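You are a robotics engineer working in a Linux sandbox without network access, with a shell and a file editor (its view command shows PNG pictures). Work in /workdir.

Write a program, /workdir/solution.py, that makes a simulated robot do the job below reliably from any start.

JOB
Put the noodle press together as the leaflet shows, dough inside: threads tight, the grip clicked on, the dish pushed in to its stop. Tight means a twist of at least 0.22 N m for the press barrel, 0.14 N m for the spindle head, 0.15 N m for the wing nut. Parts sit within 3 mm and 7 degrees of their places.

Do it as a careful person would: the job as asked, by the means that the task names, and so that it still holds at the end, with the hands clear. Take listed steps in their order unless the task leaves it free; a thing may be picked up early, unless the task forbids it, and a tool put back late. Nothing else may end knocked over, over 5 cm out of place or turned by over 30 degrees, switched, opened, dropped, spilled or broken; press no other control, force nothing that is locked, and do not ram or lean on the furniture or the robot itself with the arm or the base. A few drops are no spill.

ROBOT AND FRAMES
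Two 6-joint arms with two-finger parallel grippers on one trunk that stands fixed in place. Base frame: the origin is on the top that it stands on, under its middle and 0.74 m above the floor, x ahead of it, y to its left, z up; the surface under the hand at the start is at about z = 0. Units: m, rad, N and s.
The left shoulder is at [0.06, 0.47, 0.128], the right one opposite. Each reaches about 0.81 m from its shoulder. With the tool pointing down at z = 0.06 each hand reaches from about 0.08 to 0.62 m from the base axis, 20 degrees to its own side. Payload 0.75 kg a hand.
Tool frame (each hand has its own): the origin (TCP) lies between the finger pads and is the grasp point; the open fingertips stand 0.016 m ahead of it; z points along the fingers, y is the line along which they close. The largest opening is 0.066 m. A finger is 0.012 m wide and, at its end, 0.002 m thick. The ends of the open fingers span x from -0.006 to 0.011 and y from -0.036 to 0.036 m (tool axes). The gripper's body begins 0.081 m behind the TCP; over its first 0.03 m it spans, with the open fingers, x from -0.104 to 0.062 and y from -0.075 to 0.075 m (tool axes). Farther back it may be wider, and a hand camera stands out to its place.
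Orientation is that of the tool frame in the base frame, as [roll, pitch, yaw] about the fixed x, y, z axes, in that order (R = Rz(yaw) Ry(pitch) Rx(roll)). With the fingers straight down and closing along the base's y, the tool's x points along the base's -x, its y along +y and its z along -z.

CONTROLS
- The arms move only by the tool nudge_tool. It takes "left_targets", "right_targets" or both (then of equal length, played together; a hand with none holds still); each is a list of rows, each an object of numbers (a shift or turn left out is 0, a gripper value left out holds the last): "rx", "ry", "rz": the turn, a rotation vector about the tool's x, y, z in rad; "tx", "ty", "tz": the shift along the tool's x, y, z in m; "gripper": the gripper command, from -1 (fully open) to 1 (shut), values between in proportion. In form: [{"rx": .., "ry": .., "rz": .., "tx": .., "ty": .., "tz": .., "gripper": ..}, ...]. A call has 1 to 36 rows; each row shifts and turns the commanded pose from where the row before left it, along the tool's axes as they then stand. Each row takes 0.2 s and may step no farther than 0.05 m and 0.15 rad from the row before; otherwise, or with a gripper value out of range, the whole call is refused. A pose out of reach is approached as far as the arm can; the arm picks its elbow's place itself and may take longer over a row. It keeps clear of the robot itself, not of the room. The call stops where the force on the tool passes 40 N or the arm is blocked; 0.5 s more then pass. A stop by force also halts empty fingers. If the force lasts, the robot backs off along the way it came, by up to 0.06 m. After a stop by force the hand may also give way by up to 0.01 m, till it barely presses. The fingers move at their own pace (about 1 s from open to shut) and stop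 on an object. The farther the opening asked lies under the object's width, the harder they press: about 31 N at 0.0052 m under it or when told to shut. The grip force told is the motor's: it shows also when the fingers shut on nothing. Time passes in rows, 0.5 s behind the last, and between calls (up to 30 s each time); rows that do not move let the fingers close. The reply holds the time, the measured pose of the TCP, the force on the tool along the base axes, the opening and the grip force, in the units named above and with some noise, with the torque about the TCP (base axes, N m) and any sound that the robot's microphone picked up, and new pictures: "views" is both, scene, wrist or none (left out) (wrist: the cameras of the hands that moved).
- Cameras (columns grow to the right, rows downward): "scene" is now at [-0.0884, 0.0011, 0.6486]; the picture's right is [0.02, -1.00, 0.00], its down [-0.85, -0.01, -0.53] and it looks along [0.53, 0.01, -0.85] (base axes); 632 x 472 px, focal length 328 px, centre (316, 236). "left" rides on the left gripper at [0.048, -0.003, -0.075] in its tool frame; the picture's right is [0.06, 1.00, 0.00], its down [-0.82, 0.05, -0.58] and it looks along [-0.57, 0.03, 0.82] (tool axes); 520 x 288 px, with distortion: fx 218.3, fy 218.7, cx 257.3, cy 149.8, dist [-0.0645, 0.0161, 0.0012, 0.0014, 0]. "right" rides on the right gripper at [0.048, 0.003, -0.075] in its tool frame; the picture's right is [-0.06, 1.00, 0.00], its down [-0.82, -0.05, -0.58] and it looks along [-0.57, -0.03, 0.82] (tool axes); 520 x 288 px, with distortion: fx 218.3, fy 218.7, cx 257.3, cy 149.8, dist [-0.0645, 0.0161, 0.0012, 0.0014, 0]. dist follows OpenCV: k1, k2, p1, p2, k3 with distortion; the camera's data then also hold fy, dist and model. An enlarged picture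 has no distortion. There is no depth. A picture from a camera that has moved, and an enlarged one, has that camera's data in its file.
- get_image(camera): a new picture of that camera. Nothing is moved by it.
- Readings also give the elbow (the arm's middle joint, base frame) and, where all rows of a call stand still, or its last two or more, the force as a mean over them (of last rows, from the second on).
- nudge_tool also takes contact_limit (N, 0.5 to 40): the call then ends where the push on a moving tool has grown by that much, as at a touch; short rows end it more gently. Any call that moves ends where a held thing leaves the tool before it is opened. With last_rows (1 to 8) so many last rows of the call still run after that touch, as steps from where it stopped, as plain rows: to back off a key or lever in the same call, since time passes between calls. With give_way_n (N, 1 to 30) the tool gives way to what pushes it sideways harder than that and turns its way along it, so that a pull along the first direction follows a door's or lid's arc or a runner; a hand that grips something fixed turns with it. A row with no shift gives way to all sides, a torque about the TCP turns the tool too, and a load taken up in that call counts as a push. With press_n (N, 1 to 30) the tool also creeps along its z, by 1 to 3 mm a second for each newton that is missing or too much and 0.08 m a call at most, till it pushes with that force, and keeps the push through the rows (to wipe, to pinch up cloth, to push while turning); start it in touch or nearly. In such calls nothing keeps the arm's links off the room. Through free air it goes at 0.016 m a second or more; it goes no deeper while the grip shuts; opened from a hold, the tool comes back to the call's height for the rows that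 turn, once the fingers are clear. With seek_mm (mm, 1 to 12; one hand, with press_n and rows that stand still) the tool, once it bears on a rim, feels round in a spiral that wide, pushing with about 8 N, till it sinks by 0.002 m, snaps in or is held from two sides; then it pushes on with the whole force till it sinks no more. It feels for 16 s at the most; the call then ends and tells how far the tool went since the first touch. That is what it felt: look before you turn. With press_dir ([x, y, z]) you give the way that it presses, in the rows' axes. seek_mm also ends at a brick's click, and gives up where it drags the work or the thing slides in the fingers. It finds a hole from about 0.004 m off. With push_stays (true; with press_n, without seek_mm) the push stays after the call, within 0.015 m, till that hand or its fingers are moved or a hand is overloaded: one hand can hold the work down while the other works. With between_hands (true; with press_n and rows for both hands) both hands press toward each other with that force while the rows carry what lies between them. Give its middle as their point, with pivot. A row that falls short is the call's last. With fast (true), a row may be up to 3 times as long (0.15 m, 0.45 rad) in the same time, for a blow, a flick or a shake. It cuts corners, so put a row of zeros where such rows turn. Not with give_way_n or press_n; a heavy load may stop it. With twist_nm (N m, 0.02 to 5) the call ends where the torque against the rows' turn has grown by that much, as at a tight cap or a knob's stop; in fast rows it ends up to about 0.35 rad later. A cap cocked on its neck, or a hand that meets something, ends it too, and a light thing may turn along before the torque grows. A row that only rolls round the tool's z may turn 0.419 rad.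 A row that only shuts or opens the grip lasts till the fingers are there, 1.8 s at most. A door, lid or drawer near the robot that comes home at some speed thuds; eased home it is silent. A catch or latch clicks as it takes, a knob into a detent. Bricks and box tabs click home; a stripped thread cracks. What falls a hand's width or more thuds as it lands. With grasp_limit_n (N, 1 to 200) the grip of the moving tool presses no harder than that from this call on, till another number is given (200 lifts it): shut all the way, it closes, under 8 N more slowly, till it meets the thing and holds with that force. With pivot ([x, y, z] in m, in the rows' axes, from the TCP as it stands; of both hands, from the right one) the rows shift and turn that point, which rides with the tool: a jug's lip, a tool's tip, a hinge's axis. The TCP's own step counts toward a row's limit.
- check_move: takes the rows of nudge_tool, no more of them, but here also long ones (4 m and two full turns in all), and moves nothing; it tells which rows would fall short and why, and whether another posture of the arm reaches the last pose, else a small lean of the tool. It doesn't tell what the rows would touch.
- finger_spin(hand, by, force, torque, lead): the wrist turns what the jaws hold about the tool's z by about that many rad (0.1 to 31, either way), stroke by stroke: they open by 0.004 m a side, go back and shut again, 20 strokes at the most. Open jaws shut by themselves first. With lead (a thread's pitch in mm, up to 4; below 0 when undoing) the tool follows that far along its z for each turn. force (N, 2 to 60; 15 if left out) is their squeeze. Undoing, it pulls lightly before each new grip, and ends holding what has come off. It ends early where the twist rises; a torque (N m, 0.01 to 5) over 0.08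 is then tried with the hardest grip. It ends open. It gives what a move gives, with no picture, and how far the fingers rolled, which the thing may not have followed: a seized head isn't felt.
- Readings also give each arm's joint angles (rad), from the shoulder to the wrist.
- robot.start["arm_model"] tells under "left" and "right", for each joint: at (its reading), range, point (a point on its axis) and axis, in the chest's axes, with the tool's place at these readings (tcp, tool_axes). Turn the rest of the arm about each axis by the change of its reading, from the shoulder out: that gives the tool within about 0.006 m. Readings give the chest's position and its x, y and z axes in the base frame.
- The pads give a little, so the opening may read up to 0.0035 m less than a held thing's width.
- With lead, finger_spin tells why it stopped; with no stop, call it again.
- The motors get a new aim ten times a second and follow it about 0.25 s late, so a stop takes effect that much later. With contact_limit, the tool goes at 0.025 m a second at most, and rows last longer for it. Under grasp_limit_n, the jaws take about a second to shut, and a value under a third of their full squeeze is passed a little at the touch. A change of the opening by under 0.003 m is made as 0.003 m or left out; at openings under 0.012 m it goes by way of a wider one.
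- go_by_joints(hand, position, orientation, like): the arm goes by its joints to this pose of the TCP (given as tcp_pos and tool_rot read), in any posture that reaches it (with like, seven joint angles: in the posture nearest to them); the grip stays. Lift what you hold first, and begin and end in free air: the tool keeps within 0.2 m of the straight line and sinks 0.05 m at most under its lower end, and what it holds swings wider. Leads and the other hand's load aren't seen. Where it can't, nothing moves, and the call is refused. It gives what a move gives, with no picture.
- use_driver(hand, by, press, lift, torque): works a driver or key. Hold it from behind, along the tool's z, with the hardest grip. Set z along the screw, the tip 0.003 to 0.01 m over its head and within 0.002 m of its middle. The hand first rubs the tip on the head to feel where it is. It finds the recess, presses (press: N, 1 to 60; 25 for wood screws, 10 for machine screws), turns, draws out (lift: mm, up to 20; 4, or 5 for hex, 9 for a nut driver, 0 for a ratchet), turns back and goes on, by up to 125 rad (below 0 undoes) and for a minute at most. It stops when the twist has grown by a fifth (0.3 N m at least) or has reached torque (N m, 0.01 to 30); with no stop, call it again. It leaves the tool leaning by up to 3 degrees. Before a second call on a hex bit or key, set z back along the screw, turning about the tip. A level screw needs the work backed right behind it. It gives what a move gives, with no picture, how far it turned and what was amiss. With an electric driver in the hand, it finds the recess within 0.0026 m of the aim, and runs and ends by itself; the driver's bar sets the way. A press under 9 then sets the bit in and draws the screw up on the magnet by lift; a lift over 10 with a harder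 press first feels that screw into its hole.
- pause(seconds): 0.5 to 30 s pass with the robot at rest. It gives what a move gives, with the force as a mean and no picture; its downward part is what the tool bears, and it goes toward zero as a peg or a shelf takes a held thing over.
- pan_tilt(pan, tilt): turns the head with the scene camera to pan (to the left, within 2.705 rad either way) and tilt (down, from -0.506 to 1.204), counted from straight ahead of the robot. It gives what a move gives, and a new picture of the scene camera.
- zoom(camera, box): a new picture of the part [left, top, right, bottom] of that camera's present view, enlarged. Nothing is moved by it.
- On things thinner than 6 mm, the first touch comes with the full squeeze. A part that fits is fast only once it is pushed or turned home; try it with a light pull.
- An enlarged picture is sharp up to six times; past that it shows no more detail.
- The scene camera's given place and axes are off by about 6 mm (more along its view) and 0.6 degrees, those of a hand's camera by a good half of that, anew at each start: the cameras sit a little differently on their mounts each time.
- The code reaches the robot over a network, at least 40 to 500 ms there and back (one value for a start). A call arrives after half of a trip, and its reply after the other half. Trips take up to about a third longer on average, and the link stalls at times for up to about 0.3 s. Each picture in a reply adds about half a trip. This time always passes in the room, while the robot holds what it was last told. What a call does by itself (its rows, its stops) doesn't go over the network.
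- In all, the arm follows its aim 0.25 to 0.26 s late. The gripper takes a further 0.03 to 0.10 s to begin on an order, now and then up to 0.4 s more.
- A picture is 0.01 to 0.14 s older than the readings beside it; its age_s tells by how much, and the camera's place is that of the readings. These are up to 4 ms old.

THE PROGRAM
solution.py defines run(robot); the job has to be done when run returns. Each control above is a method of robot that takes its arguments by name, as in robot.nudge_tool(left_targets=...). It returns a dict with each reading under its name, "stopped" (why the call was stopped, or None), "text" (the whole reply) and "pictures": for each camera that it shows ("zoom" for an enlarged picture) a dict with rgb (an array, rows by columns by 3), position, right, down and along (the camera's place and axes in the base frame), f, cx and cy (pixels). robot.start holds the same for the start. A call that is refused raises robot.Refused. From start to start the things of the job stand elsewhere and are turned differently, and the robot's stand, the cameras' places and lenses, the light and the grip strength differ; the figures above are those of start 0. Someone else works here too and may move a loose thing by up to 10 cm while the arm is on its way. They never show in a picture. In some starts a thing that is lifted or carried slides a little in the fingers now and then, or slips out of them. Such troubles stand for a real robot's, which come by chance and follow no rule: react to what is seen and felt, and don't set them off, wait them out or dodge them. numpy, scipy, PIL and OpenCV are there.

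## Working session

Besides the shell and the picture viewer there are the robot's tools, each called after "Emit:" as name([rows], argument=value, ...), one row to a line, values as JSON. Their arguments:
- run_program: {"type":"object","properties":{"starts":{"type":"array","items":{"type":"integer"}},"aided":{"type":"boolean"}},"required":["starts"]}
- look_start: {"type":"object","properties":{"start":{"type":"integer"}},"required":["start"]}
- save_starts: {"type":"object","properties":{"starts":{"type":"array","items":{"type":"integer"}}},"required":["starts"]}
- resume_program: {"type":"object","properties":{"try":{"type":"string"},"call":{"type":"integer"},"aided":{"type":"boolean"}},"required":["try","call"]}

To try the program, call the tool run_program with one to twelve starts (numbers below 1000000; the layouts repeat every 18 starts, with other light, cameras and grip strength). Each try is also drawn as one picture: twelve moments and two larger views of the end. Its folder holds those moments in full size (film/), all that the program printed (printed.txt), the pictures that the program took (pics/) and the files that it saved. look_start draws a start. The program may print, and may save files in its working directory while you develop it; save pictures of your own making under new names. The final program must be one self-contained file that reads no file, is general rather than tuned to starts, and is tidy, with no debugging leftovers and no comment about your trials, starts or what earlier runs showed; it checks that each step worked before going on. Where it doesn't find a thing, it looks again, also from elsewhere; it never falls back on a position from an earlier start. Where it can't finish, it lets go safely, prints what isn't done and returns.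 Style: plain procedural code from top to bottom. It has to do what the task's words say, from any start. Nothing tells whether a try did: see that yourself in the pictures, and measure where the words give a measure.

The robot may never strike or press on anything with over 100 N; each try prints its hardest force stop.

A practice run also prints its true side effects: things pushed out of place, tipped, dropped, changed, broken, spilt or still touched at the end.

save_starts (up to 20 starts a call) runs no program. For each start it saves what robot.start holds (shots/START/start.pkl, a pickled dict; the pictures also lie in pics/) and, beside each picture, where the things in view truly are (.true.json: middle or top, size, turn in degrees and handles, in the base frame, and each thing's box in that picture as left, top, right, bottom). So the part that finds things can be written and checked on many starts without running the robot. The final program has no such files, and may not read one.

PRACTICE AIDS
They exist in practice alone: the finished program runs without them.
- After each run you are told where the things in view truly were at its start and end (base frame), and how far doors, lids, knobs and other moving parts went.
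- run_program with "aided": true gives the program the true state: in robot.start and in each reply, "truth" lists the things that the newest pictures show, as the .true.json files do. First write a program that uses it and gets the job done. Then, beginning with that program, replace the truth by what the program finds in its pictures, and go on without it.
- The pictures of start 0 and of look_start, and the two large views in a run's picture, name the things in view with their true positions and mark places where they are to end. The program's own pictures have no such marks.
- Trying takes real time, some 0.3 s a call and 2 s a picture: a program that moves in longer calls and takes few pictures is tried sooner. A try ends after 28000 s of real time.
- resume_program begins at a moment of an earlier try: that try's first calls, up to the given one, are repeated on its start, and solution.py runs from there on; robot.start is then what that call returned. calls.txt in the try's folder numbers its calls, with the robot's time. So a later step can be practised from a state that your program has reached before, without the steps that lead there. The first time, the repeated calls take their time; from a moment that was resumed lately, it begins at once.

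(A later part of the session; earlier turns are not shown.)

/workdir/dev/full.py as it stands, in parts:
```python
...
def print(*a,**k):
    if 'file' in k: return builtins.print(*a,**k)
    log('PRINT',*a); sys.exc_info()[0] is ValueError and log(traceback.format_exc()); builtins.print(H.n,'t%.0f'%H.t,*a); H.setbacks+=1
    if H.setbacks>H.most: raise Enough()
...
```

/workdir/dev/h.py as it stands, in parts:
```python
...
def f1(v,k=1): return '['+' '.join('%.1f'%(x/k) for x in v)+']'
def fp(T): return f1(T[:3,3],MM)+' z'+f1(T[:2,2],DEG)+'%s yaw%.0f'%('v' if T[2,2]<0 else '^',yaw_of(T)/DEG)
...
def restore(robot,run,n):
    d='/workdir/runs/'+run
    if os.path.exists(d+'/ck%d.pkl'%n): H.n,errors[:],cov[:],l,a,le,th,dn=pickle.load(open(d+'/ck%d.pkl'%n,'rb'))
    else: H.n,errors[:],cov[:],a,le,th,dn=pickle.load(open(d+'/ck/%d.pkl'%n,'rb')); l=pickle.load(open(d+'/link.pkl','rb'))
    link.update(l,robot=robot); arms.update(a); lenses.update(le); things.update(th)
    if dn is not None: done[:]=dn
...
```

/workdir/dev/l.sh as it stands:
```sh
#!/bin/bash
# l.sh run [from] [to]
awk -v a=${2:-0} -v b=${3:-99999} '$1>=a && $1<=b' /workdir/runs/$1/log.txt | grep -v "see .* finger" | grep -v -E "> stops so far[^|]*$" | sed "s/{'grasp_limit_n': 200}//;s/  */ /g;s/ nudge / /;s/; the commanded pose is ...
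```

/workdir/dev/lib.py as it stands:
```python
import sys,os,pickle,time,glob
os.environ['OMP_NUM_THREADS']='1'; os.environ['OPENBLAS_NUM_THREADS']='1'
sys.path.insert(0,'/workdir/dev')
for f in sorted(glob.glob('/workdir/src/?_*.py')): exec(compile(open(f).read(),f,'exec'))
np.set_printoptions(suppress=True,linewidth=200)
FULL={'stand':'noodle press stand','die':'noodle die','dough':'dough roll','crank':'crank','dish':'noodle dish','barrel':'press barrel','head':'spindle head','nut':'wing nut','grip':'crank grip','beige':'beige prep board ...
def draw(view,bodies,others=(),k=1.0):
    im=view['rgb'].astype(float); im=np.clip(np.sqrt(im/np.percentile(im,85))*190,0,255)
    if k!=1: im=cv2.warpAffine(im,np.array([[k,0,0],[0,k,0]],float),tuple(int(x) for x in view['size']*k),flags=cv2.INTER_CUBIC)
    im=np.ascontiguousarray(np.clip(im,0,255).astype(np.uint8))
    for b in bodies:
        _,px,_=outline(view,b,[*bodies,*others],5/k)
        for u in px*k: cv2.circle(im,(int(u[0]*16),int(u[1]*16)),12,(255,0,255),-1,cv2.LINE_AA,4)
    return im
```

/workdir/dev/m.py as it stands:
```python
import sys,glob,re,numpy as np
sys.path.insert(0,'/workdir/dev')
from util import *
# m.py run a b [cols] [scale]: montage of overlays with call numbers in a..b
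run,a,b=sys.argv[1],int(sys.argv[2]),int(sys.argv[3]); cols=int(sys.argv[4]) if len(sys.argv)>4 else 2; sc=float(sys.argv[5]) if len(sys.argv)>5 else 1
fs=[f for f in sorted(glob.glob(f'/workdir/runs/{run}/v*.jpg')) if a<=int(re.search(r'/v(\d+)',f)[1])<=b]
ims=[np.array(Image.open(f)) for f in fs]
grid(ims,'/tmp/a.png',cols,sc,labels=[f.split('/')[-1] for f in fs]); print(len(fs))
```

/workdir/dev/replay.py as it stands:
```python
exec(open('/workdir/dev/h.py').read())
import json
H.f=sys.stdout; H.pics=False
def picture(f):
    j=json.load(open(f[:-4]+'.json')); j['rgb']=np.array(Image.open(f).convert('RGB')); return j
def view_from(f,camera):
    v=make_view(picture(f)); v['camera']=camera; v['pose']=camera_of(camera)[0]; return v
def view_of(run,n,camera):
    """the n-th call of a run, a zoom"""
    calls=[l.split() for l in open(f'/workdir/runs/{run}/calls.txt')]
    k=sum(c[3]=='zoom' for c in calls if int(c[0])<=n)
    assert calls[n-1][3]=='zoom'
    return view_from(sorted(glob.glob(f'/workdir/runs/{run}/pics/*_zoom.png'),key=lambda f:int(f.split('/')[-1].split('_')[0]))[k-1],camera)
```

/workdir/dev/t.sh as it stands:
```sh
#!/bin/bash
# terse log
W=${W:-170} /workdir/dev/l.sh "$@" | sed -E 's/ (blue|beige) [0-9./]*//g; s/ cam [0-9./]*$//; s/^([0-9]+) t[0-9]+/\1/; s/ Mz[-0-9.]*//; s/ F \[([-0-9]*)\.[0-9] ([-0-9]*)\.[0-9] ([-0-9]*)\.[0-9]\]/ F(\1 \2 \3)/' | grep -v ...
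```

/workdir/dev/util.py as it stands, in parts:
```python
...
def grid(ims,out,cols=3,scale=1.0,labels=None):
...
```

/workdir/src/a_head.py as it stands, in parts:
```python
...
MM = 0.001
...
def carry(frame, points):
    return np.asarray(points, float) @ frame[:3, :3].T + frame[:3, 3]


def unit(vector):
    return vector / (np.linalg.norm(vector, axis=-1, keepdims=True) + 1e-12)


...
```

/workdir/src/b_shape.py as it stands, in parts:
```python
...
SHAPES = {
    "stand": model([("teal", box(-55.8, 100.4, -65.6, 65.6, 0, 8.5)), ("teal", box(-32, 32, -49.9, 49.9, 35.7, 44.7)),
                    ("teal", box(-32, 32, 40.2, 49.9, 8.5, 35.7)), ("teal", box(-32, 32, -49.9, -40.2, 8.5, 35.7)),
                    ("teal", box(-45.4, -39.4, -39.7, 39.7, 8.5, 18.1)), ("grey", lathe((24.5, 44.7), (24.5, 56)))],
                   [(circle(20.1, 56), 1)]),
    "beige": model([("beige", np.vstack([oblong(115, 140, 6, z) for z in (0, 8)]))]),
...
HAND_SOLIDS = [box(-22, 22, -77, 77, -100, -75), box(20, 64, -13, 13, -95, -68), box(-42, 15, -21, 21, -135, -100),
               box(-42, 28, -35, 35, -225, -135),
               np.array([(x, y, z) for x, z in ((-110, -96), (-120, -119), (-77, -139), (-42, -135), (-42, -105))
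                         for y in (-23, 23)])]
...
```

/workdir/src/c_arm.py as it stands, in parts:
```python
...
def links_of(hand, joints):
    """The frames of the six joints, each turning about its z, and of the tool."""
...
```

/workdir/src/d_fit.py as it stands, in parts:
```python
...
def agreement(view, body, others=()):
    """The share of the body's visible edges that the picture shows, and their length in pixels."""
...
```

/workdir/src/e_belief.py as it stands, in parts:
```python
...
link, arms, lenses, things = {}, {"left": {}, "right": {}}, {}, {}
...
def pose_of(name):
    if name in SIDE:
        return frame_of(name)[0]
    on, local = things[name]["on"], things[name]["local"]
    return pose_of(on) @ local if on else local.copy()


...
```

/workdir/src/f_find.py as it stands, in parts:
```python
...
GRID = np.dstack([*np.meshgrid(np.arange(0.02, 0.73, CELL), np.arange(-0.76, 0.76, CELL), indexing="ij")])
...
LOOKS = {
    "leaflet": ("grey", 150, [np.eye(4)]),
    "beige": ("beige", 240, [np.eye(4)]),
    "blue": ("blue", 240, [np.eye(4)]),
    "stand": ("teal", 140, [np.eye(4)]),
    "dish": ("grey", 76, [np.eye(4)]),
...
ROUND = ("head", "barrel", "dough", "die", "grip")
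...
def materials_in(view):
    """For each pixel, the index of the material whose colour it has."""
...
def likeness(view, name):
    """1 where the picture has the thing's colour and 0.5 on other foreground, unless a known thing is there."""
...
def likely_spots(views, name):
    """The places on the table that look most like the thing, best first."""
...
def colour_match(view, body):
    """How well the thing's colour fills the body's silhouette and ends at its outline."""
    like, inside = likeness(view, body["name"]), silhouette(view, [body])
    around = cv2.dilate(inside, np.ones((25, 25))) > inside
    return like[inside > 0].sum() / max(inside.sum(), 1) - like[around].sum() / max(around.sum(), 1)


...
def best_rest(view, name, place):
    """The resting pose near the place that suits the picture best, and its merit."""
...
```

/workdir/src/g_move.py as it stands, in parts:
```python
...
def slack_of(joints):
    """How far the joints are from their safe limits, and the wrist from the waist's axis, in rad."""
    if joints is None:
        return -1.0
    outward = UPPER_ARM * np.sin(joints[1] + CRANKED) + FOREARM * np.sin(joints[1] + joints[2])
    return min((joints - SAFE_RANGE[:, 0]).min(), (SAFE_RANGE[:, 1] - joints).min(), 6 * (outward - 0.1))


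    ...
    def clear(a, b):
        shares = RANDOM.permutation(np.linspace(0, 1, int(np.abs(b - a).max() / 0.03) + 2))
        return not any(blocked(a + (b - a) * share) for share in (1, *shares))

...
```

View /workdir/runs/044_start37/film.png

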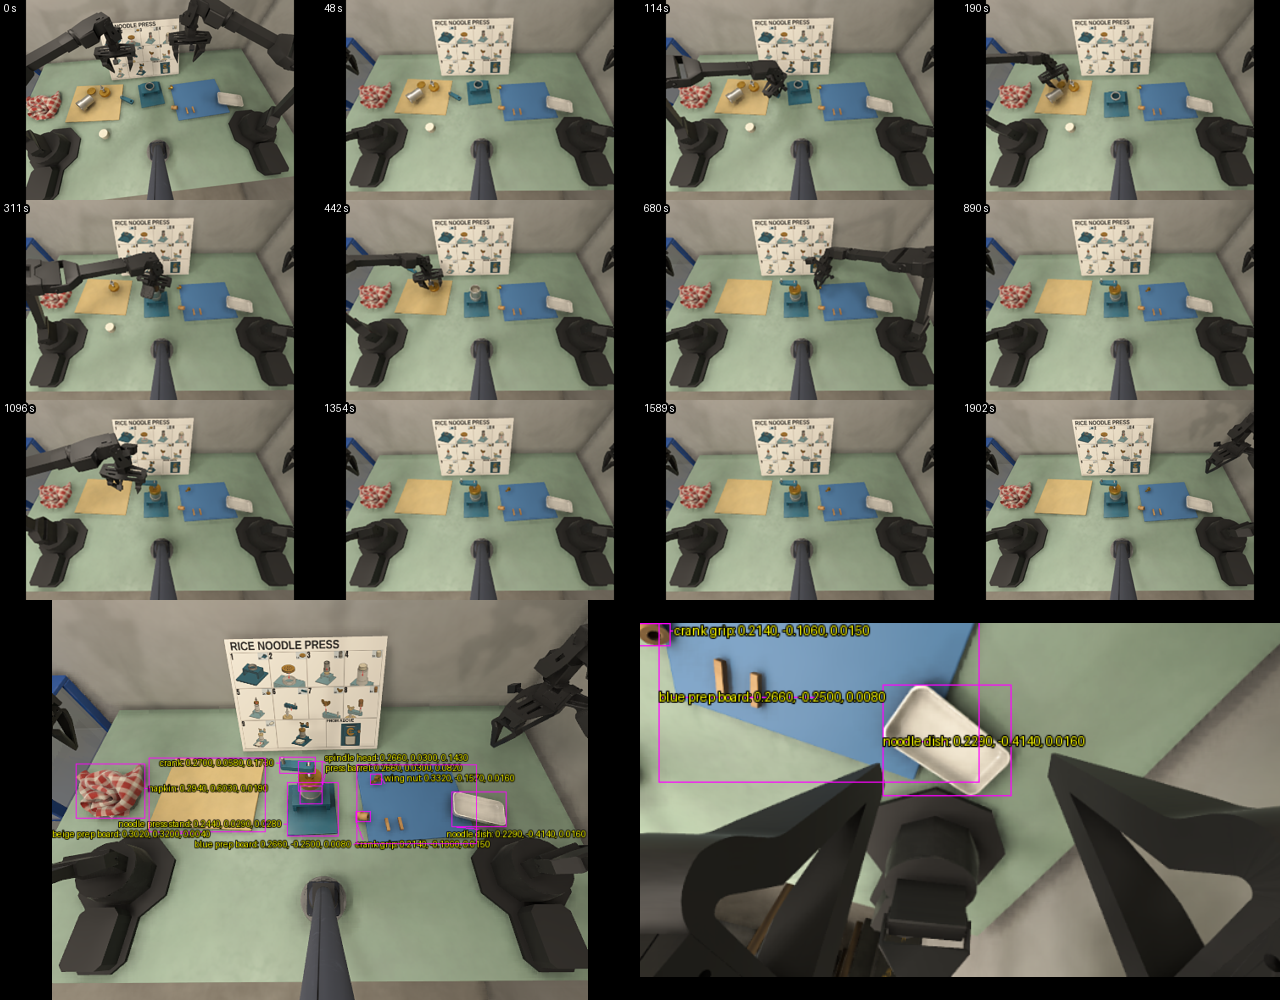

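```bash
cd /workdir; cat > /tmp/a37.py <<'E'
exec(open('/workdir/dev/replay.py').read())
run='044_start37'
restore(None,run,367)
views=[view_of(run,366,'scene'),view_of(run,367,'scene')]
print(np.round(lenses['scene']['palette'],2), list(things))
print([f1(s,MM) for s in likely_spots(views,'nut')])
cols=np.uint8([(90,160,90),(170,170,170),(230,200,150),(200,120,40),(255,220,0),(0,140,140),(60,90,220),(230,0,0),(0,0,0),(255,0,255)])
ims=[]
for v in views: ims+=[v['rgb'],cols[materials_in(v)],np.uint8(np.dstack([likeness(v,'nut')]*3)*255)]
grid(ims,'/tmp/a.png',3,0.7)
ims=[view_of(run,n,'scene')['rgb'] for n in range(368,376)]
grid(ims,'/tmp/b.png',4,0.45)
E
python /tmp/a37.py
```

```text
[[-0.09 -0.18  4.98]
 [ 0.07 -0.15  4.98]
 [ 0.15 -0.4   5.17]
 [ 0.29 -0.47  4.98]
 [ 0.31 -0.81  4.98]
 [-0.57  0.09  4.98]
 [-0.39  0.26  4.76]
 [ 0.75 -0.29  4.98]] ['stand', 'beige', 'blue', 'leaflet', 'dish', 'head', 'dough', 'barrel', 'die', 'crank', 'grip']
['[342.0 -162.0 15.0]', '[326.0 -144.0 15.0]', '[112.0 378.0 15.0]', '[392.0 556.0 15.0]']Traceback (most recent call last):
  File "/tmp/a37.py", line 10, in <module>
    grid(ims,'/tmp/a.png',3,0.7)
    ^^^^
NameError: name 'grid' is not defined. Did you mean: 'glide'?
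```

View /tmp/a.png

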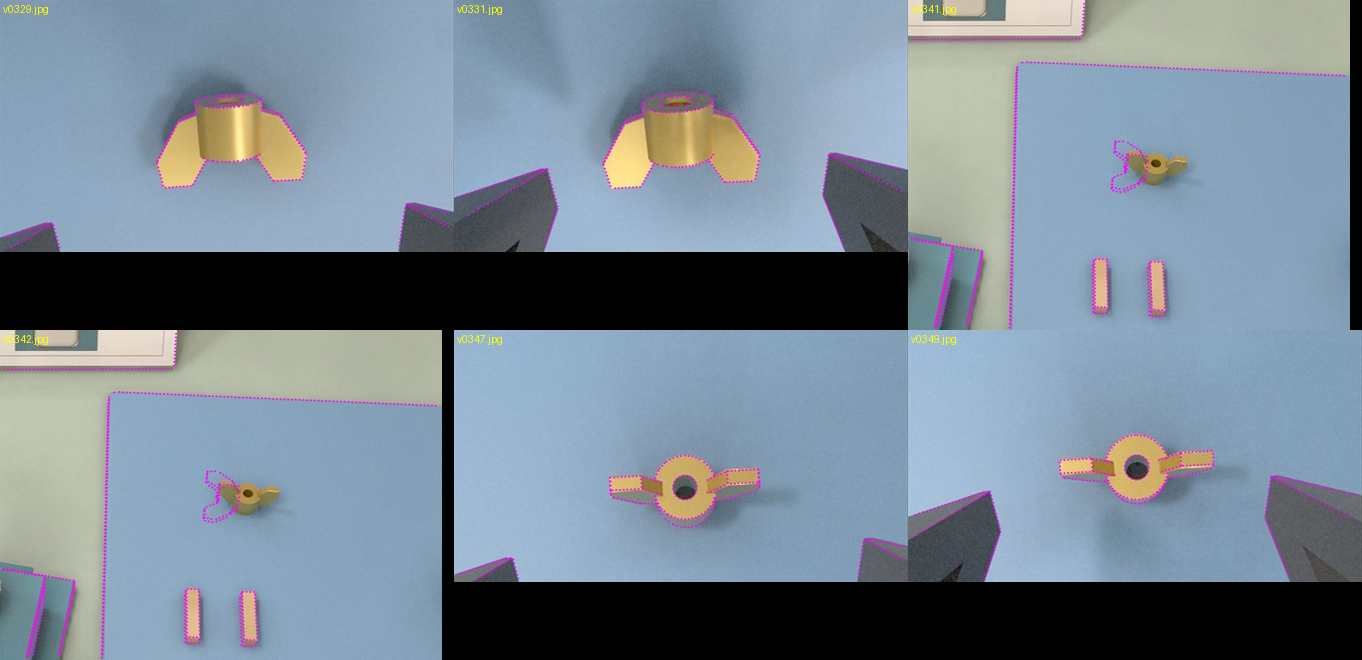

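View /tmp/b.png

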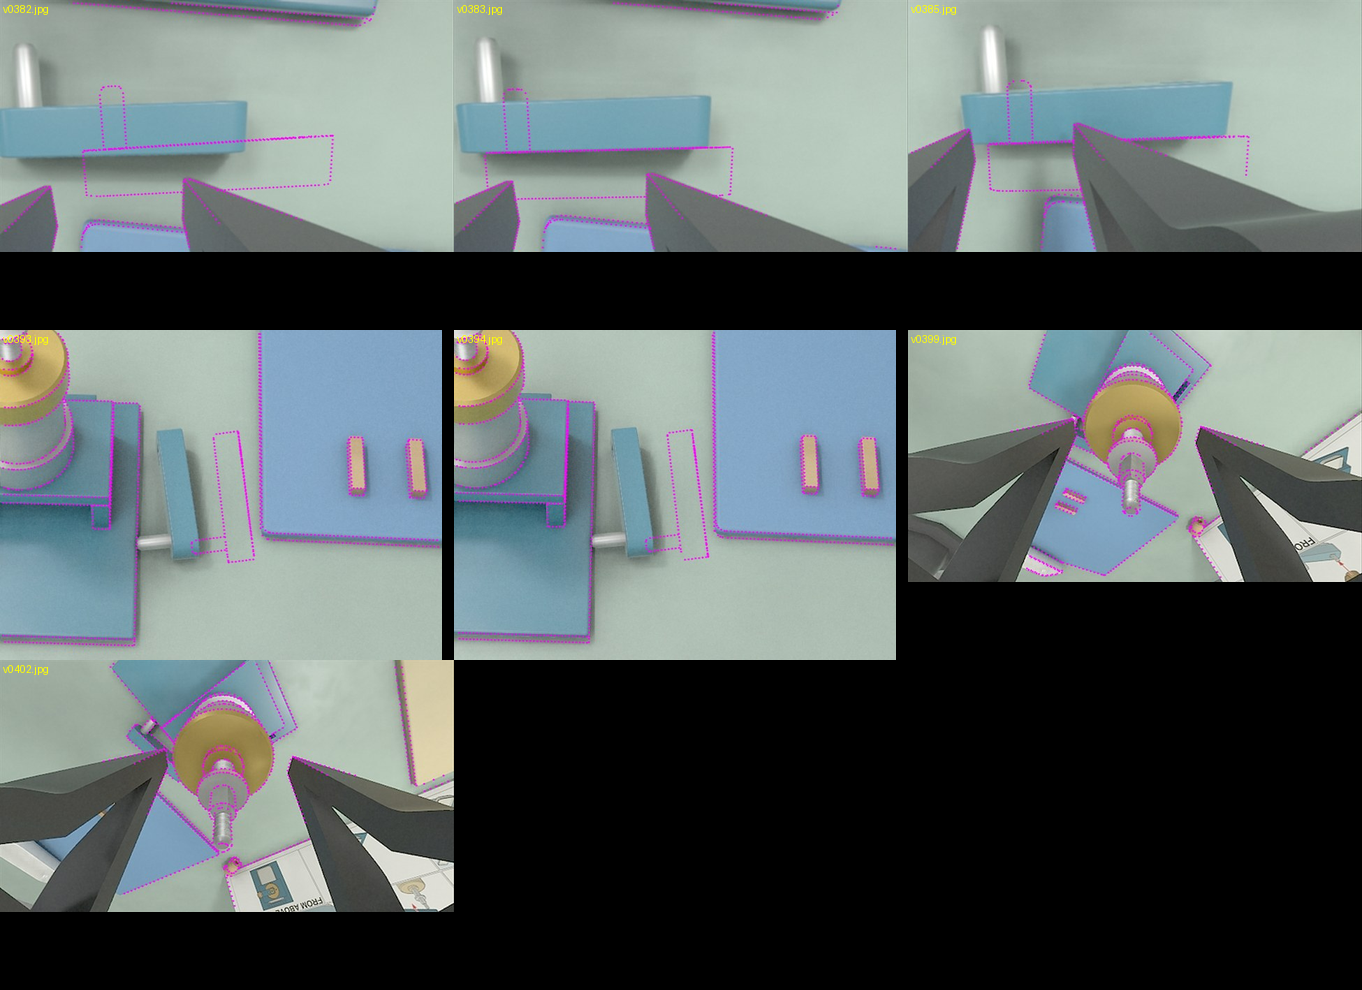

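```bash
cd /workdir; grep -n "^def " dev/util.py dev/lib.py; cat > /tmp/a37.py <<'E'
exec(open('/workdir/dev/replay.py').read())
sys.path.insert(0,'/workdir/dev'); from util import grid
run='044_start37'
restore(None,run,367)
views=[view_of(run,366,'scene'),view_of(run,367,'scene')]
spots=likely_spots(views,'nut'); ims=[]
for n,s in zip(range(368,372),spots):
    v=view_of(run,n,'scene'); m,F=best_rest(v,'nut',s); b={'name':'nut','model':SHAPES['nut'],'pose':F}
    print(n,f1(s,MM),'merit %.2f agree %.2f colour %.2f'%(m,agreement(v,b)[0],colour_match(v,b)),fp(F))
    if n<370: ims+=[v['rgb'],draw(v,[b],k=1.0)]
grid(ims,'/tmp/a.png',2,1.0)
things.clear(); restore(None,run,357); print('held',fp(pose_of('nut')), fp(things['nut']['local']))
E
python /tmp/a37.py; cp /tmp/a.png /tmp/b.png; python dev/m.py 044_start37 346 357 3 0.7
```

```text
dev/util.py:3:def load(s): return pickle.load(open(f'/workdir/data/s{s}.pkl','rb'))
dev/util.py:4:def grid(ims,out,cols=3,scale=1.0,labels=None):
dev/util.py:14:def plot(series,w=460,h=190,title=''):
dev/lib.py:7:def draw(view,bodies,others=(),k=1.0):
368 [342.0 -162.0 15.0] merit 0.64 agree 0.32 colour 0.64 [329.6 -171.1 15.9] z[34.9 45.4]^ yaw142
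369 [326.0 -144.0 15.0] merit 0.64 agree 0.34 colour 0.61 [327.1 -170.4 18.7] z[35.3 45.1]^ yaw142
370 [112.0 378.0 15.0] merit 0.29 agree 0.19 colour 0.19 [119.7 375.5 8.3] z[-43.7 37.1]^ yaw-131
371 [392.0 556.0 15.0] merit 0.43 agree 0.31 colour 0.25 [387.3 542.0 8.2] z[4.8 57.1]^ yaw175
held [349.0 -121.1 59.9] z[29.1 32.9]v yaw141 [12.0 1.2 0.7] z[-42.5 -5.2]^ yaw95
3
```

View /tmp/b.png

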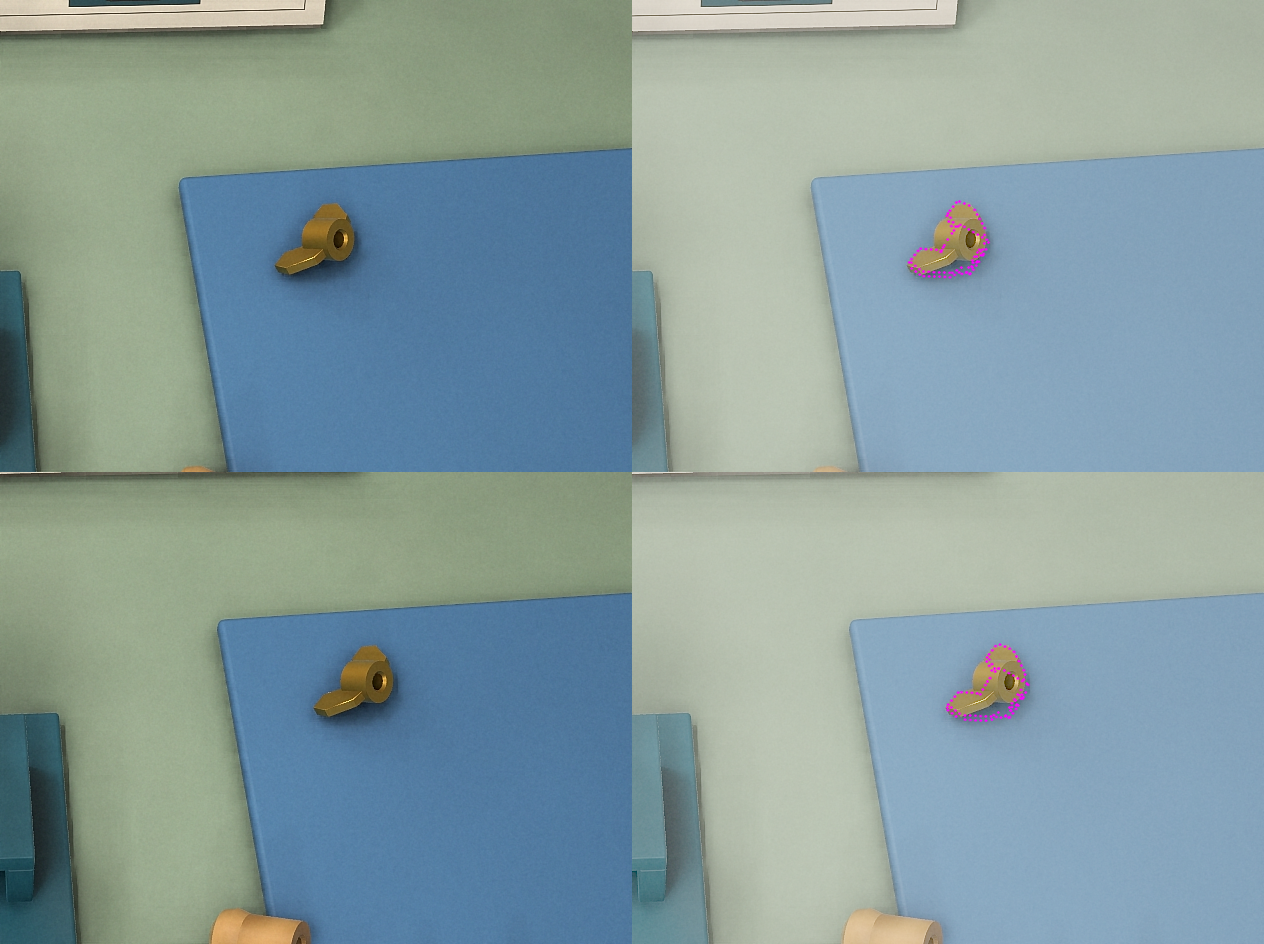

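View /tmp/a.png

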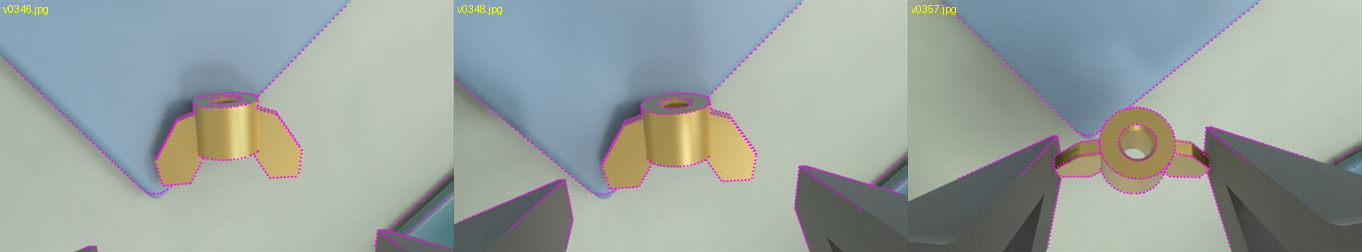

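```bash
cd /workdir; cat > /tmp/st.py <<'E'
exec(open('/workdir/dev/lib.py').read())
from scipy.spatial import Delaunay
rng=np.random.default_rng(0)
for name in ('nut','crank','head','grip','die','barrel','dough','dish'):
    S=SHAPES[name]; P=S['points']; lo,hi=P.min(0),P.max(0)
    X=rng.uniform(lo,hi,(200000,3)); ins=np.zeros(len(X),bool)
    for h in S['hulls']: ins|=((X@h['planes'][:,:3].T+h['planes'][:,3])<0).all(1)
    if name=='barrel': ins&=np.hypot(X[:,0],X[:,1])>0.0215
    if name=='nut': ins&=np.hypot(X[:,0],X[:,1])>0.003
    com=X[ins].mean(0)
    # descend the potential from random orientations
    D=unit(rng.standard_normal((3000,3))); Q=P-com
    E=lambda D:(D@Q.T).max(1)
    for s in np.r_[np.full(300,0.02),np.geomspace(0.02,0.001,200)]:
        N=unit(D+s*rng.standard_normal(D.shape)); b=E(N)<E(D); D[b]=N[b]
    key=(lambda d:(round(np.degrees(np.arccos(-d[2]))/4)*4,)) if name in ROUND else (lambda d:(round(np.degrees(np.arccos(np.clip(-d[2],-1,1)))/4)*4, round(np.degrees(np.arcsin(d[0] if name=='crank' else abs(d[0])))/4)*4))
    from collections import Counter
    C=Counter(map(key,D)); known=[key(-r[2,:3]) for r in LOOKS[name][2]]
    print(name,'com',np.round(com/MM,1),'stable (tilt, x-dip):',[(k,'%.0f%%'%(c/30)) for k,c in C.most_common(9) if c>8],'\n    known',known)
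E
python /tmp/st.py
```

```text
nut com [-0.  -0.   8.4] stable (tilt, x-dip): [((0, 0), '23%'), ((92, 8), '19%'), ((92, 20), '16%'), ((132, 0), '15%'), ((88, 8), '10%'), ((88, 20), '10%'), ((180, 0), '2%'), ((92, 16), '1%'), ((88, 12), '1%')] 
    known [(0, 0), (88, 0), (88, 20), (88, 20)]
crank com [27.  -0.   7.9] stable (tilt, x-dip): [((92, 4), '25%'), ((0, 0), '23%'), ((88, 4), '20%'), ((164, -16), '9%'), ((96, 4), '2%'), ((100, 4), '2%'), ((104, 4), '2%'), ((16, 0), '1%'), ((28, 0), '1%')] 
    known [(0, 0), (28, 0), (28, 0), (88, 0), (88, 0), (160, -16)]
head com [ 0.1  0.1 16.8] stable (tilt, x-dip): [((112,), '40%'), ((0,), '33%'), ((92,), '19%'), ((88,), '8%')] 
    known [(0,), (88,), (112,)]
grip com [ 0.   0.  17.1] stable (tilt, x-dip): [((88,), '83%'), ((0,), '7%'), ((148,), '6%'), ((180,), '3%')] 
    known [(0,), (88,), (112,), (64,), (180,)]
die com [-0.   0.   5.5] stable (tilt, x-dip): [((0,), '45%'), ((180,), '40%'), ((88,), '11%'), ((92,), '4%')] 
    known [(0,), (16,)]
barrel com [ 0.   0.2 30.5] stable (tilt, x-dip): [((96,), '81%'), ((0,), '13%'), ((180,), '6%')] 
    known [(0,), (96,), (180,)]
dough com [-0. -0. 19.] stable (tilt, x-dip): [((92,), '37%'), ((88,), '35%'), ((0,), '15%'), ((180,), '13%')] 
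    known [(0,), (16,), (88,)]
dish com [ 0.   0.  10.5] stable (tilt, x-dip): [((0, 0), '41%'), ((180, 0), '37%'), ((44, 0), '1%'), ((40, 0), '1%'), ((60, 0), '1%'), ((76, 0), '1%'), ((68, 0), '1%'), ((4, 0), '1%'), ((28, 0), '1%')] 
    known [(0, 0)]
```

```bash
cd /workdir; W=150 dev/t.sh 044_start42 598 627 | cut -c1-170 | head -48; echo; W=150 dev/t.sh 044_start46 505 528 | cut -c1-150 | head -36
```

```text
598 see right dish 0.47/0.6
598 see right stand 0.51/0.4
599 R 4 [151.2 48.5 38.4] z[17.0 8.4]v yaw172 F(-0 -2 5) w2.2/33 
600 R 4 [151.1 48.3 35.5] z[16.9 8.1]v yaw172 F(-0 -2 4) w2.2/33 
601 R 4 [151.2 48.3 35.2] z[16.9 8.1]v yaw172 F(-0 -0 4) w2.2/33 
602 see right NONE
602 see right stand 0.71/0.2
603 see right dish 0.72/3.8
603 see right stand 0.68/0.2
604 R 4 [157.2 46.8 31.1] z[19.4 6.2]v yaw170 F(-0 -13 0) w2.2/33 
605 R 5 [169.2 47.1 31.3] z[19.5 6.4]v yaw170 F(-1 -2 0) w2.2/33 
606 R 5 [180.9 44.3 31.8] z[19.6 5.9]v yaw170 F(-1 1 -4) w2.2/33 
607 R 5 [191.9 43.6 32.1] z[19.0 6.1]v yaw171 F(-0 -4 -5) w2.2/32 
608 R 5 [204.2 43.4 31.3] z[19.1 6.2]v yaw171 F(-2 -8 1) w2.2/33 
609 R 5 [216.4 41.7 31.6] z[19.2 6.1]v yaw171 F(-2 -8 0) w2.2/34 
610 R 5 [225.4 41.4 31.4] z[19.1 6.5]v yaw171 F(-4 -11 1) w2.2/33 
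611 R 4 [226.4 41.0 31.3] z[19.1 6.2]v yaw171 F(-4 -13 1) w2.2/33 
612 R 4 [227.4 40.0 31.4] z[19.3 6.3]v yaw171 F(0 15 -2) w2.2/33 
613 R 4 [230.3 38.9 31.8] z[19.7 5.9]v yaw171 F(-2 -13 1) w2.2/33 
614 see right dish 0.71/0.1
614 see right stand 0.67/0.5
615 R 4 [232.0 39.8 31.6] z[19.4 5.6]v yaw171 F(-2 -8 1) w2.2/33 
616 R 4 [235.9 39.9 30.8] z[19.4 5.9]v yaw171 F(-0 8 6) w2.2/33 
617 R 4 [235.9 40.0 30.8] z[19.5 6.0]v yaw171 F(-1 2 4) w2.2/33 
618 R 1 [237.3 39.6 31.1] z[19.6 5.8]v yaw171 F(0 1 3) w20.2/0 
619 R 8 [226.5 35.0 61.7] z[19.6 5.6]v yaw171 F(0 0 -6) w20.2/0 
620 see right stand 0.76/0.3 dish 0.75/0.5 barrel 0.55/0.4
621 R 36 [245.4 -575.2 333.9] z[-0.6 -16.5]v yaw129 F(13 13 8) w20.2/0 
622 R 17 [248.5 -571.3 306.7] z[-4.9 -12.9]v yaw134 F(0 0 -7) w20.2/0 stopped in row 5 (right hand): the force on the tool passed 
622 PRINT the dish: stopped in row 5 (right hand): the force on the tool passed its limit at 40 N (the readings are from after the stop)
623 R 10 [250.8 -502.1 284.5] z[1.1 -0.9]v yaw179 F(4 -0 4) w20.2/0 
625 see scene stand 0.67/0.1 dish 0.86/0.1 barrel 0.75/0.1 crank 0.81/0.1 grip 0.74/0.1 nut 0.89/0.1 head 0.85/0.1
625 see scene stand 0.69/0.0
625 STEP the last look
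627 see scene stand 0.68/0.0 dish 0.86/0.0 barrel 0.75/0.0 crank 0.81/0.0 grip 0.75/0.0 nut 0.89/0.0 head 0.85/0.0
627 see scene stand 0.68/0.0
627 PRINT The noodle press is put together.
627 stand [286.3 70.4 -0.2] z[0.0 0.0]^ yaw174
627[400.5 362.7 -0.5] z[0.2 -0.0]^ yaw0
627[358.0 -226.9 0.2] z[0.3 0.1]^ yaw-3
627 leaflet [537.0 82.6 0.0] z[0.0 0.0]^ yaw1
627 dish stand [262.6 73.4 8.3] z[0.1 -0.0]^ yaw-6
627 dough barrel [286.1 70.7 62.3] z[0.1 -0.1]^ yaw-87
627 barrel stand [286.2 70.3 45.3] z[0.1 0.3]^ yaw-87
627 die stand [286.3 71.2 52.3] z[-0.1 0.6]^ yaw94
627 crank head [286.2 70.6 157.8] z[-0.0 0.1]^ yaw36
627 grip crank [331.8 104.2 173.5] z[0.1 0.1]^ yaw177


505 R 4 [305.3 93.2 210.0] z[-11.9 43.1]v yaw-76 F(0 -1 -4) w20.0/30 
506 R 4 [305.4 93.7 210.4] z[-12.1 43.0]v yaw-76 F(-11 -19 -3) w20.0/30 
507 R 4 [305.4 94.6 210.0] z[-12.2 43.2]v yaw-76 F(2 -0 7) w20.0/30 
508 R 4 [305.5 96.5 209.7] z[-12.0 43.9]v yaw-76 F(-1 -5 8) w20.0/30 
509 R 5 [305.3 96.7 209.5] z[-11.9 44.2]v yaw-75 F(4 0 12) w20.0/30 
510 R 5 [305.3 96.3 209.4] z[-11.8 44.5]v yaw-75 F(-3 -8 10) w20.0/30 
511 R 6 [305.2 97.2 209.4] z[-11.6 44.8]v yaw-75 F(2 -0 15) w20.0/30 
512 see right NONE
512 see right crank 0.60/2.6 nut 0.71/2.8
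513 see right grip 0.46/4.9
513 see right crank 0.62/0.4 nut 0.76/0.4
514 R 5 [307.0 99.4 209.1] z[-16.6 42.4]v yaw-79 F(-12 -20 -7) w20.0/30 
515 R 4 [306.9 98.7 208.9] z[-16.8 42.4]v yaw-79 F(8 6 -1) w20.0/30 
516 R 4 [306.9 99.4 209.1] z[-16.6 42.7]v yaw-80 F(13 12 -1) w20.0/30 
517 see right NONE
517 see right crank 0.51/1.5
518 see right NONE
518 see right crank 0.59/1.1 nut 0.61/1.2
519 see right grip 0.48/9.5
519 see right crank 0.60/0.4 nut 0.68/0.4
520 see scene NONE
520 see scene head 0.82/0.3 crank 0.81/0.3 nut 0.79/0.3
520 PRINT the grip: the right arm does not reach
520 DO put_away grip
521 R 9 [295.2 104.9 260.6] z[-17.3 43.6]v yaw-78 F(-9 -14 -5) w20.0/30 
522 R 36 [373.0 -151.5 93.8] z[35.8 -13.3]v yaw-16 F(-5 -7 0) w20.0/30 
523 R 3 [376.8 -134.2 80.8] z[36.2 -8.8]v yaw-16 F(-1 -2 3) w20.0/30 
524 R 9 [380.6 -137.4 35.3] z[36.0 -8.6]v yaw-17 F(-0 1 4) w20.0/30 
525 R 10 {press_n: 3, press_dir: [-0.6459069744840108, 0.029837551867981486, 0.7628328131454732]} [382.3 -137.1 34.4] z[36.4 -8.4]v yaw-17 F [-1.
526 R 1 [381.3 -138.0 29.3] z[36.0 -8.7]v yaw-17 F(-0 3 2) w65.9/0 
527 R 1 [381.3 -138.1 29.2] z[36.0 -8.7]v yaw-17 F(0 1 2) w65.9/0 
528 R 10 [350.2 -134.2 57.6] z[35.1 -10.0]v yaw-16 F(2 0 -6) w65.9/0 
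```

```bash
cd /workdir; python - <<'E'
exec(open('/workdir/dev/replay.py').read())
for n in (620,621,622,623):
    things.clear(); restore(None,'044_start42',n); j=arms['right']['joints']; L=links_of('right',j)
    print(n,np.round(j,2),'aim',np.round(arms['right']['aim'],2),'slack %.2f'%slack_of(j),'elbow',f1(L[2][:3,3],MM),'wrist',f1(L[4][:3,3],MM))
    P=carry(L[6],np.vstack(HAND_SOLIDS)*MM); print('    hand y',round(P[:,1].min(),3),'x',round(P[:,0].min(),3),round(P[:,0].max(),3))
E
sed -n '621,623p' runs/044_start42/calls.txt | cut -c1-300; ls runs/044_start42/film | head -20
```

```text
620 [ 1.36  0.57  1.34 -0.38  1.08  1.69] aim [ 1.36  0.55  1.33 -0.38  1.09  1.69] slack 0.58 elbow [104.9 -263.0 348.7] wrist [164.9 13.4 248.7]
    hand y -0.057 x 0.125 0.308
621 [-0.26 -0.47  1.69 -0.31  1.85  0.63] aim [ 1.36  0.55  1.33 -0.38  1.09  1.69] slack 0.27 elbow [-20.4 -448.9 422.4] wrist [252.1 -520.4 525.5]
    hand y -0.652 x 0.174 0.337
622 [-0.27 -0.44  1.75 -0.27  1.84  0.54] aim [-0.27 -0.44  1.75 -0.27  1.84  0.54] slack 0.28 elbow [-9.3 -450.5 425.3] wrist [270.2 -529.0 500.9]
    hand y -0.653 x 0.186 0.357
623 [-0.16 -0.52  1.87 -0.03  1.78 -0.09] aim [-0.16 -0.53  1.88 -0.02  1.78 -0.1 ] slack 0.34 elbow [-36.7 -454.1 417.8] wrist [252.0 -501.6 484.5]
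    hand y -0.584 x 0.189 0.374
621 1287.2 s nudge_tool
622 1288.9 s nudge_tool
623 1291.8 s nudge_tool
00_0s.png
01_33s.png
02_79s.png
03_153s.png
04_218s.png
05_309s.png
06_395s.png
07_547s.png
08_761s.png
09_944s.png
10_1107s.png
11_1294s.png
```

View /workdir/runs/044_start42/film.png

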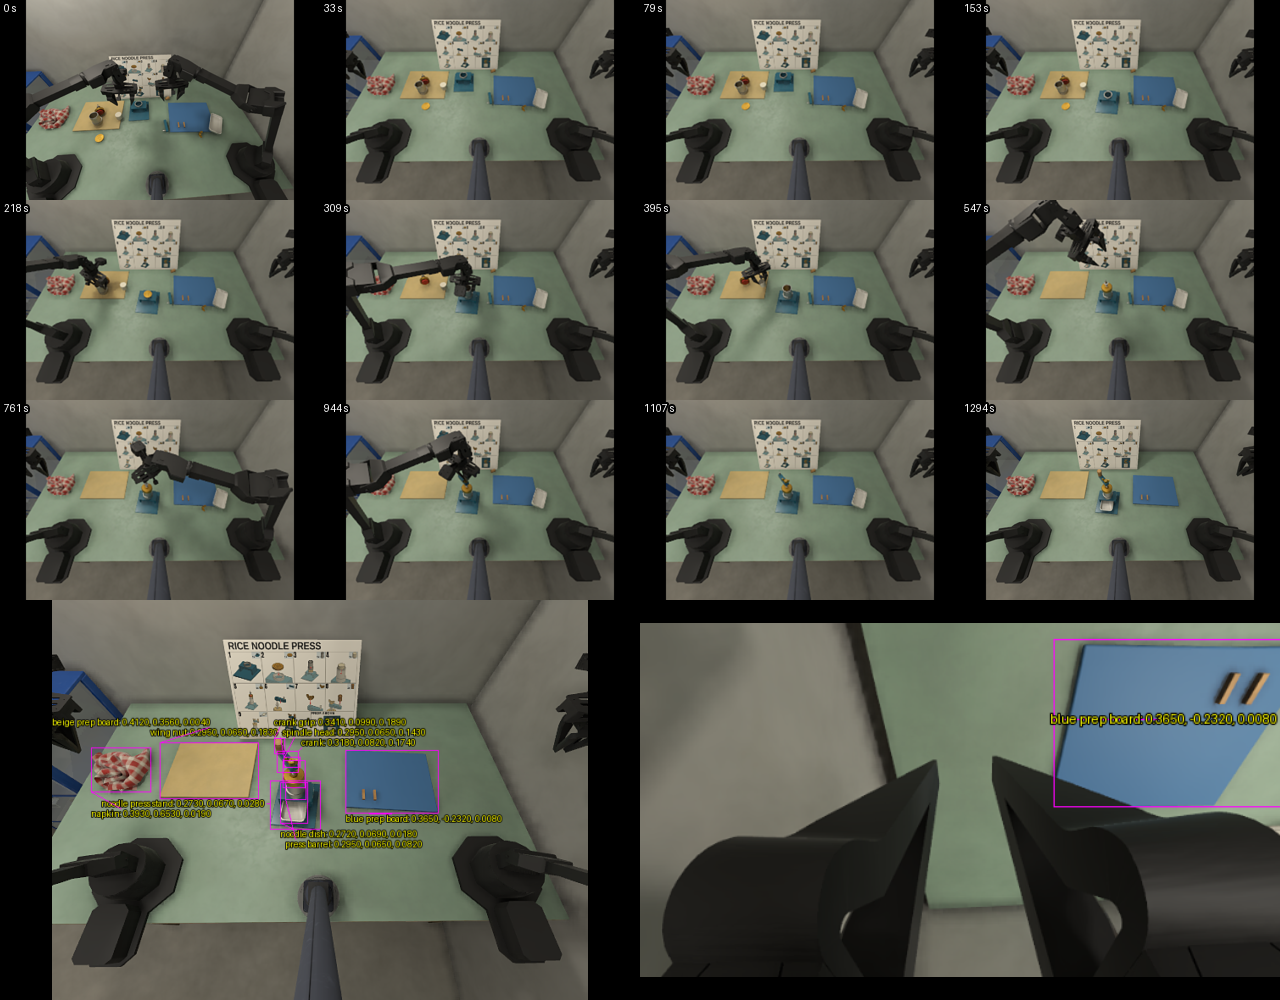

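```bash
cd /workdir; python - <<'E'
exec(open('/workdir/dev/replay.py').read())
sys.path.insert(0,'/workdir/dev'); from util import grid
ims=[];lab=[]
for run in sorted(glob.glob('runs/04[34]_*')):
    run=run.split('/')[1]; things.clear(); restore(None,run,45); T=link['table']>0; P=GRID[T]
    L=pose_of('leaflet'); near=P[(P[:,0]>0.25)&(P[:,0]<0.45)]
    print(run,'L%d'%(int(run.split('start')[1])%18),'table y %.3f %.3f  x max %.3f'%(P[:,1].min(),P[:,1].max(),P[:,0].max()),'leaflet %.3f %.3f'%tuple(L[:2,3]),'cloth y %.2f'%link['cloth'][:,1].mean())
    ims.append(np.uint8(np.dstack([T[::-1,::-1]]*3)*200)); lab.append(run)
grid(ims[:12],'/tmp/a.png',4,0.4,labels=lab[:12])
E
```

```text
043_start24 L6 table y -0.578 0.758  x max 0.714 leaflet 0.551 0.079 cloth y 0.63
043_start25 L7 table y -0.646 0.696  x max 0.708 leaflet 0.550 0.015 cloth y 0.59
043_start26 L8 table y -0.584 0.758  x max 0.622 leaflet 0.447 0.086 cloth y 0.60
043_start28 L10 table y -0.620 0.702  x max 0.710 leaflet 0.549 0.031 cloth y 0.60
043_start29 L11 table y -0.660 0.674  x max 0.676 leaflet 0.496 0.016 cloth y 0.58
043_start30 L12 table y -0.760 0.582  x max 0.712 leaflet 0.551 -0.055 cloth y 0.49
043_start34 L16 table y -0.606 0.746  x max 0.690 leaflet 0.498 0.051 cloth y 0.61
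043_start45 L9 table y -0.698 0.628  x max 0.678 leaflet 0.503 -0.030 cloth y 0.54
044_start31 L13 table y -0.588 0.722  x max 0.664 leaflet 0.500 0.070 cloth y 0.60
044_start32 L14 table y -0.740 0.606  x max 0.682 leaflet 0.494 -0.071 cloth y 0.51
044_start35 L17 table y -0.598 0.758  x max 0.686 leaflet 0.495 0.098 cloth y 0.61
044_start37 L1 table y -0.652 0.674  x max 0.636 leaflet 0.458 0.032 cloth y 0.56
044_start38 L2 table y -0.598 0.742  x max 0.678 leaflet 0.504 0.092 cloth y 0.61
044_start39 L3 table y -0.722 0.608  x max 0.674 leaflet 0.492 -0.069 cloth y 0.51
044_start41 L5 table y -0.716 0.602  x max 0.712 leaflet 0.566 -0.062 cloth y 0.51
044_start42 L6 table y -0.590 0.758  x max 0.708 leaflet 0.537 0.083 cloth y 0.62
044_start46 L10 table y -0.628 0.696  x max 0.710 leaflet 0.547 0.034 cloth y 0.60
044_start51 L15 table y -0.626 0.708  x max 0.706 leaflet 0.546 0.029 cloth y 0.60
044_start52 L16 table y -0.602 0.758  x max 0.700 leaflet 0.498 0.056 cloth y 0.61
044_start54 L0 table y -0.700 0.644  x max 0.714 leaflet 0.546 -0.031 cloth y 0.55
```

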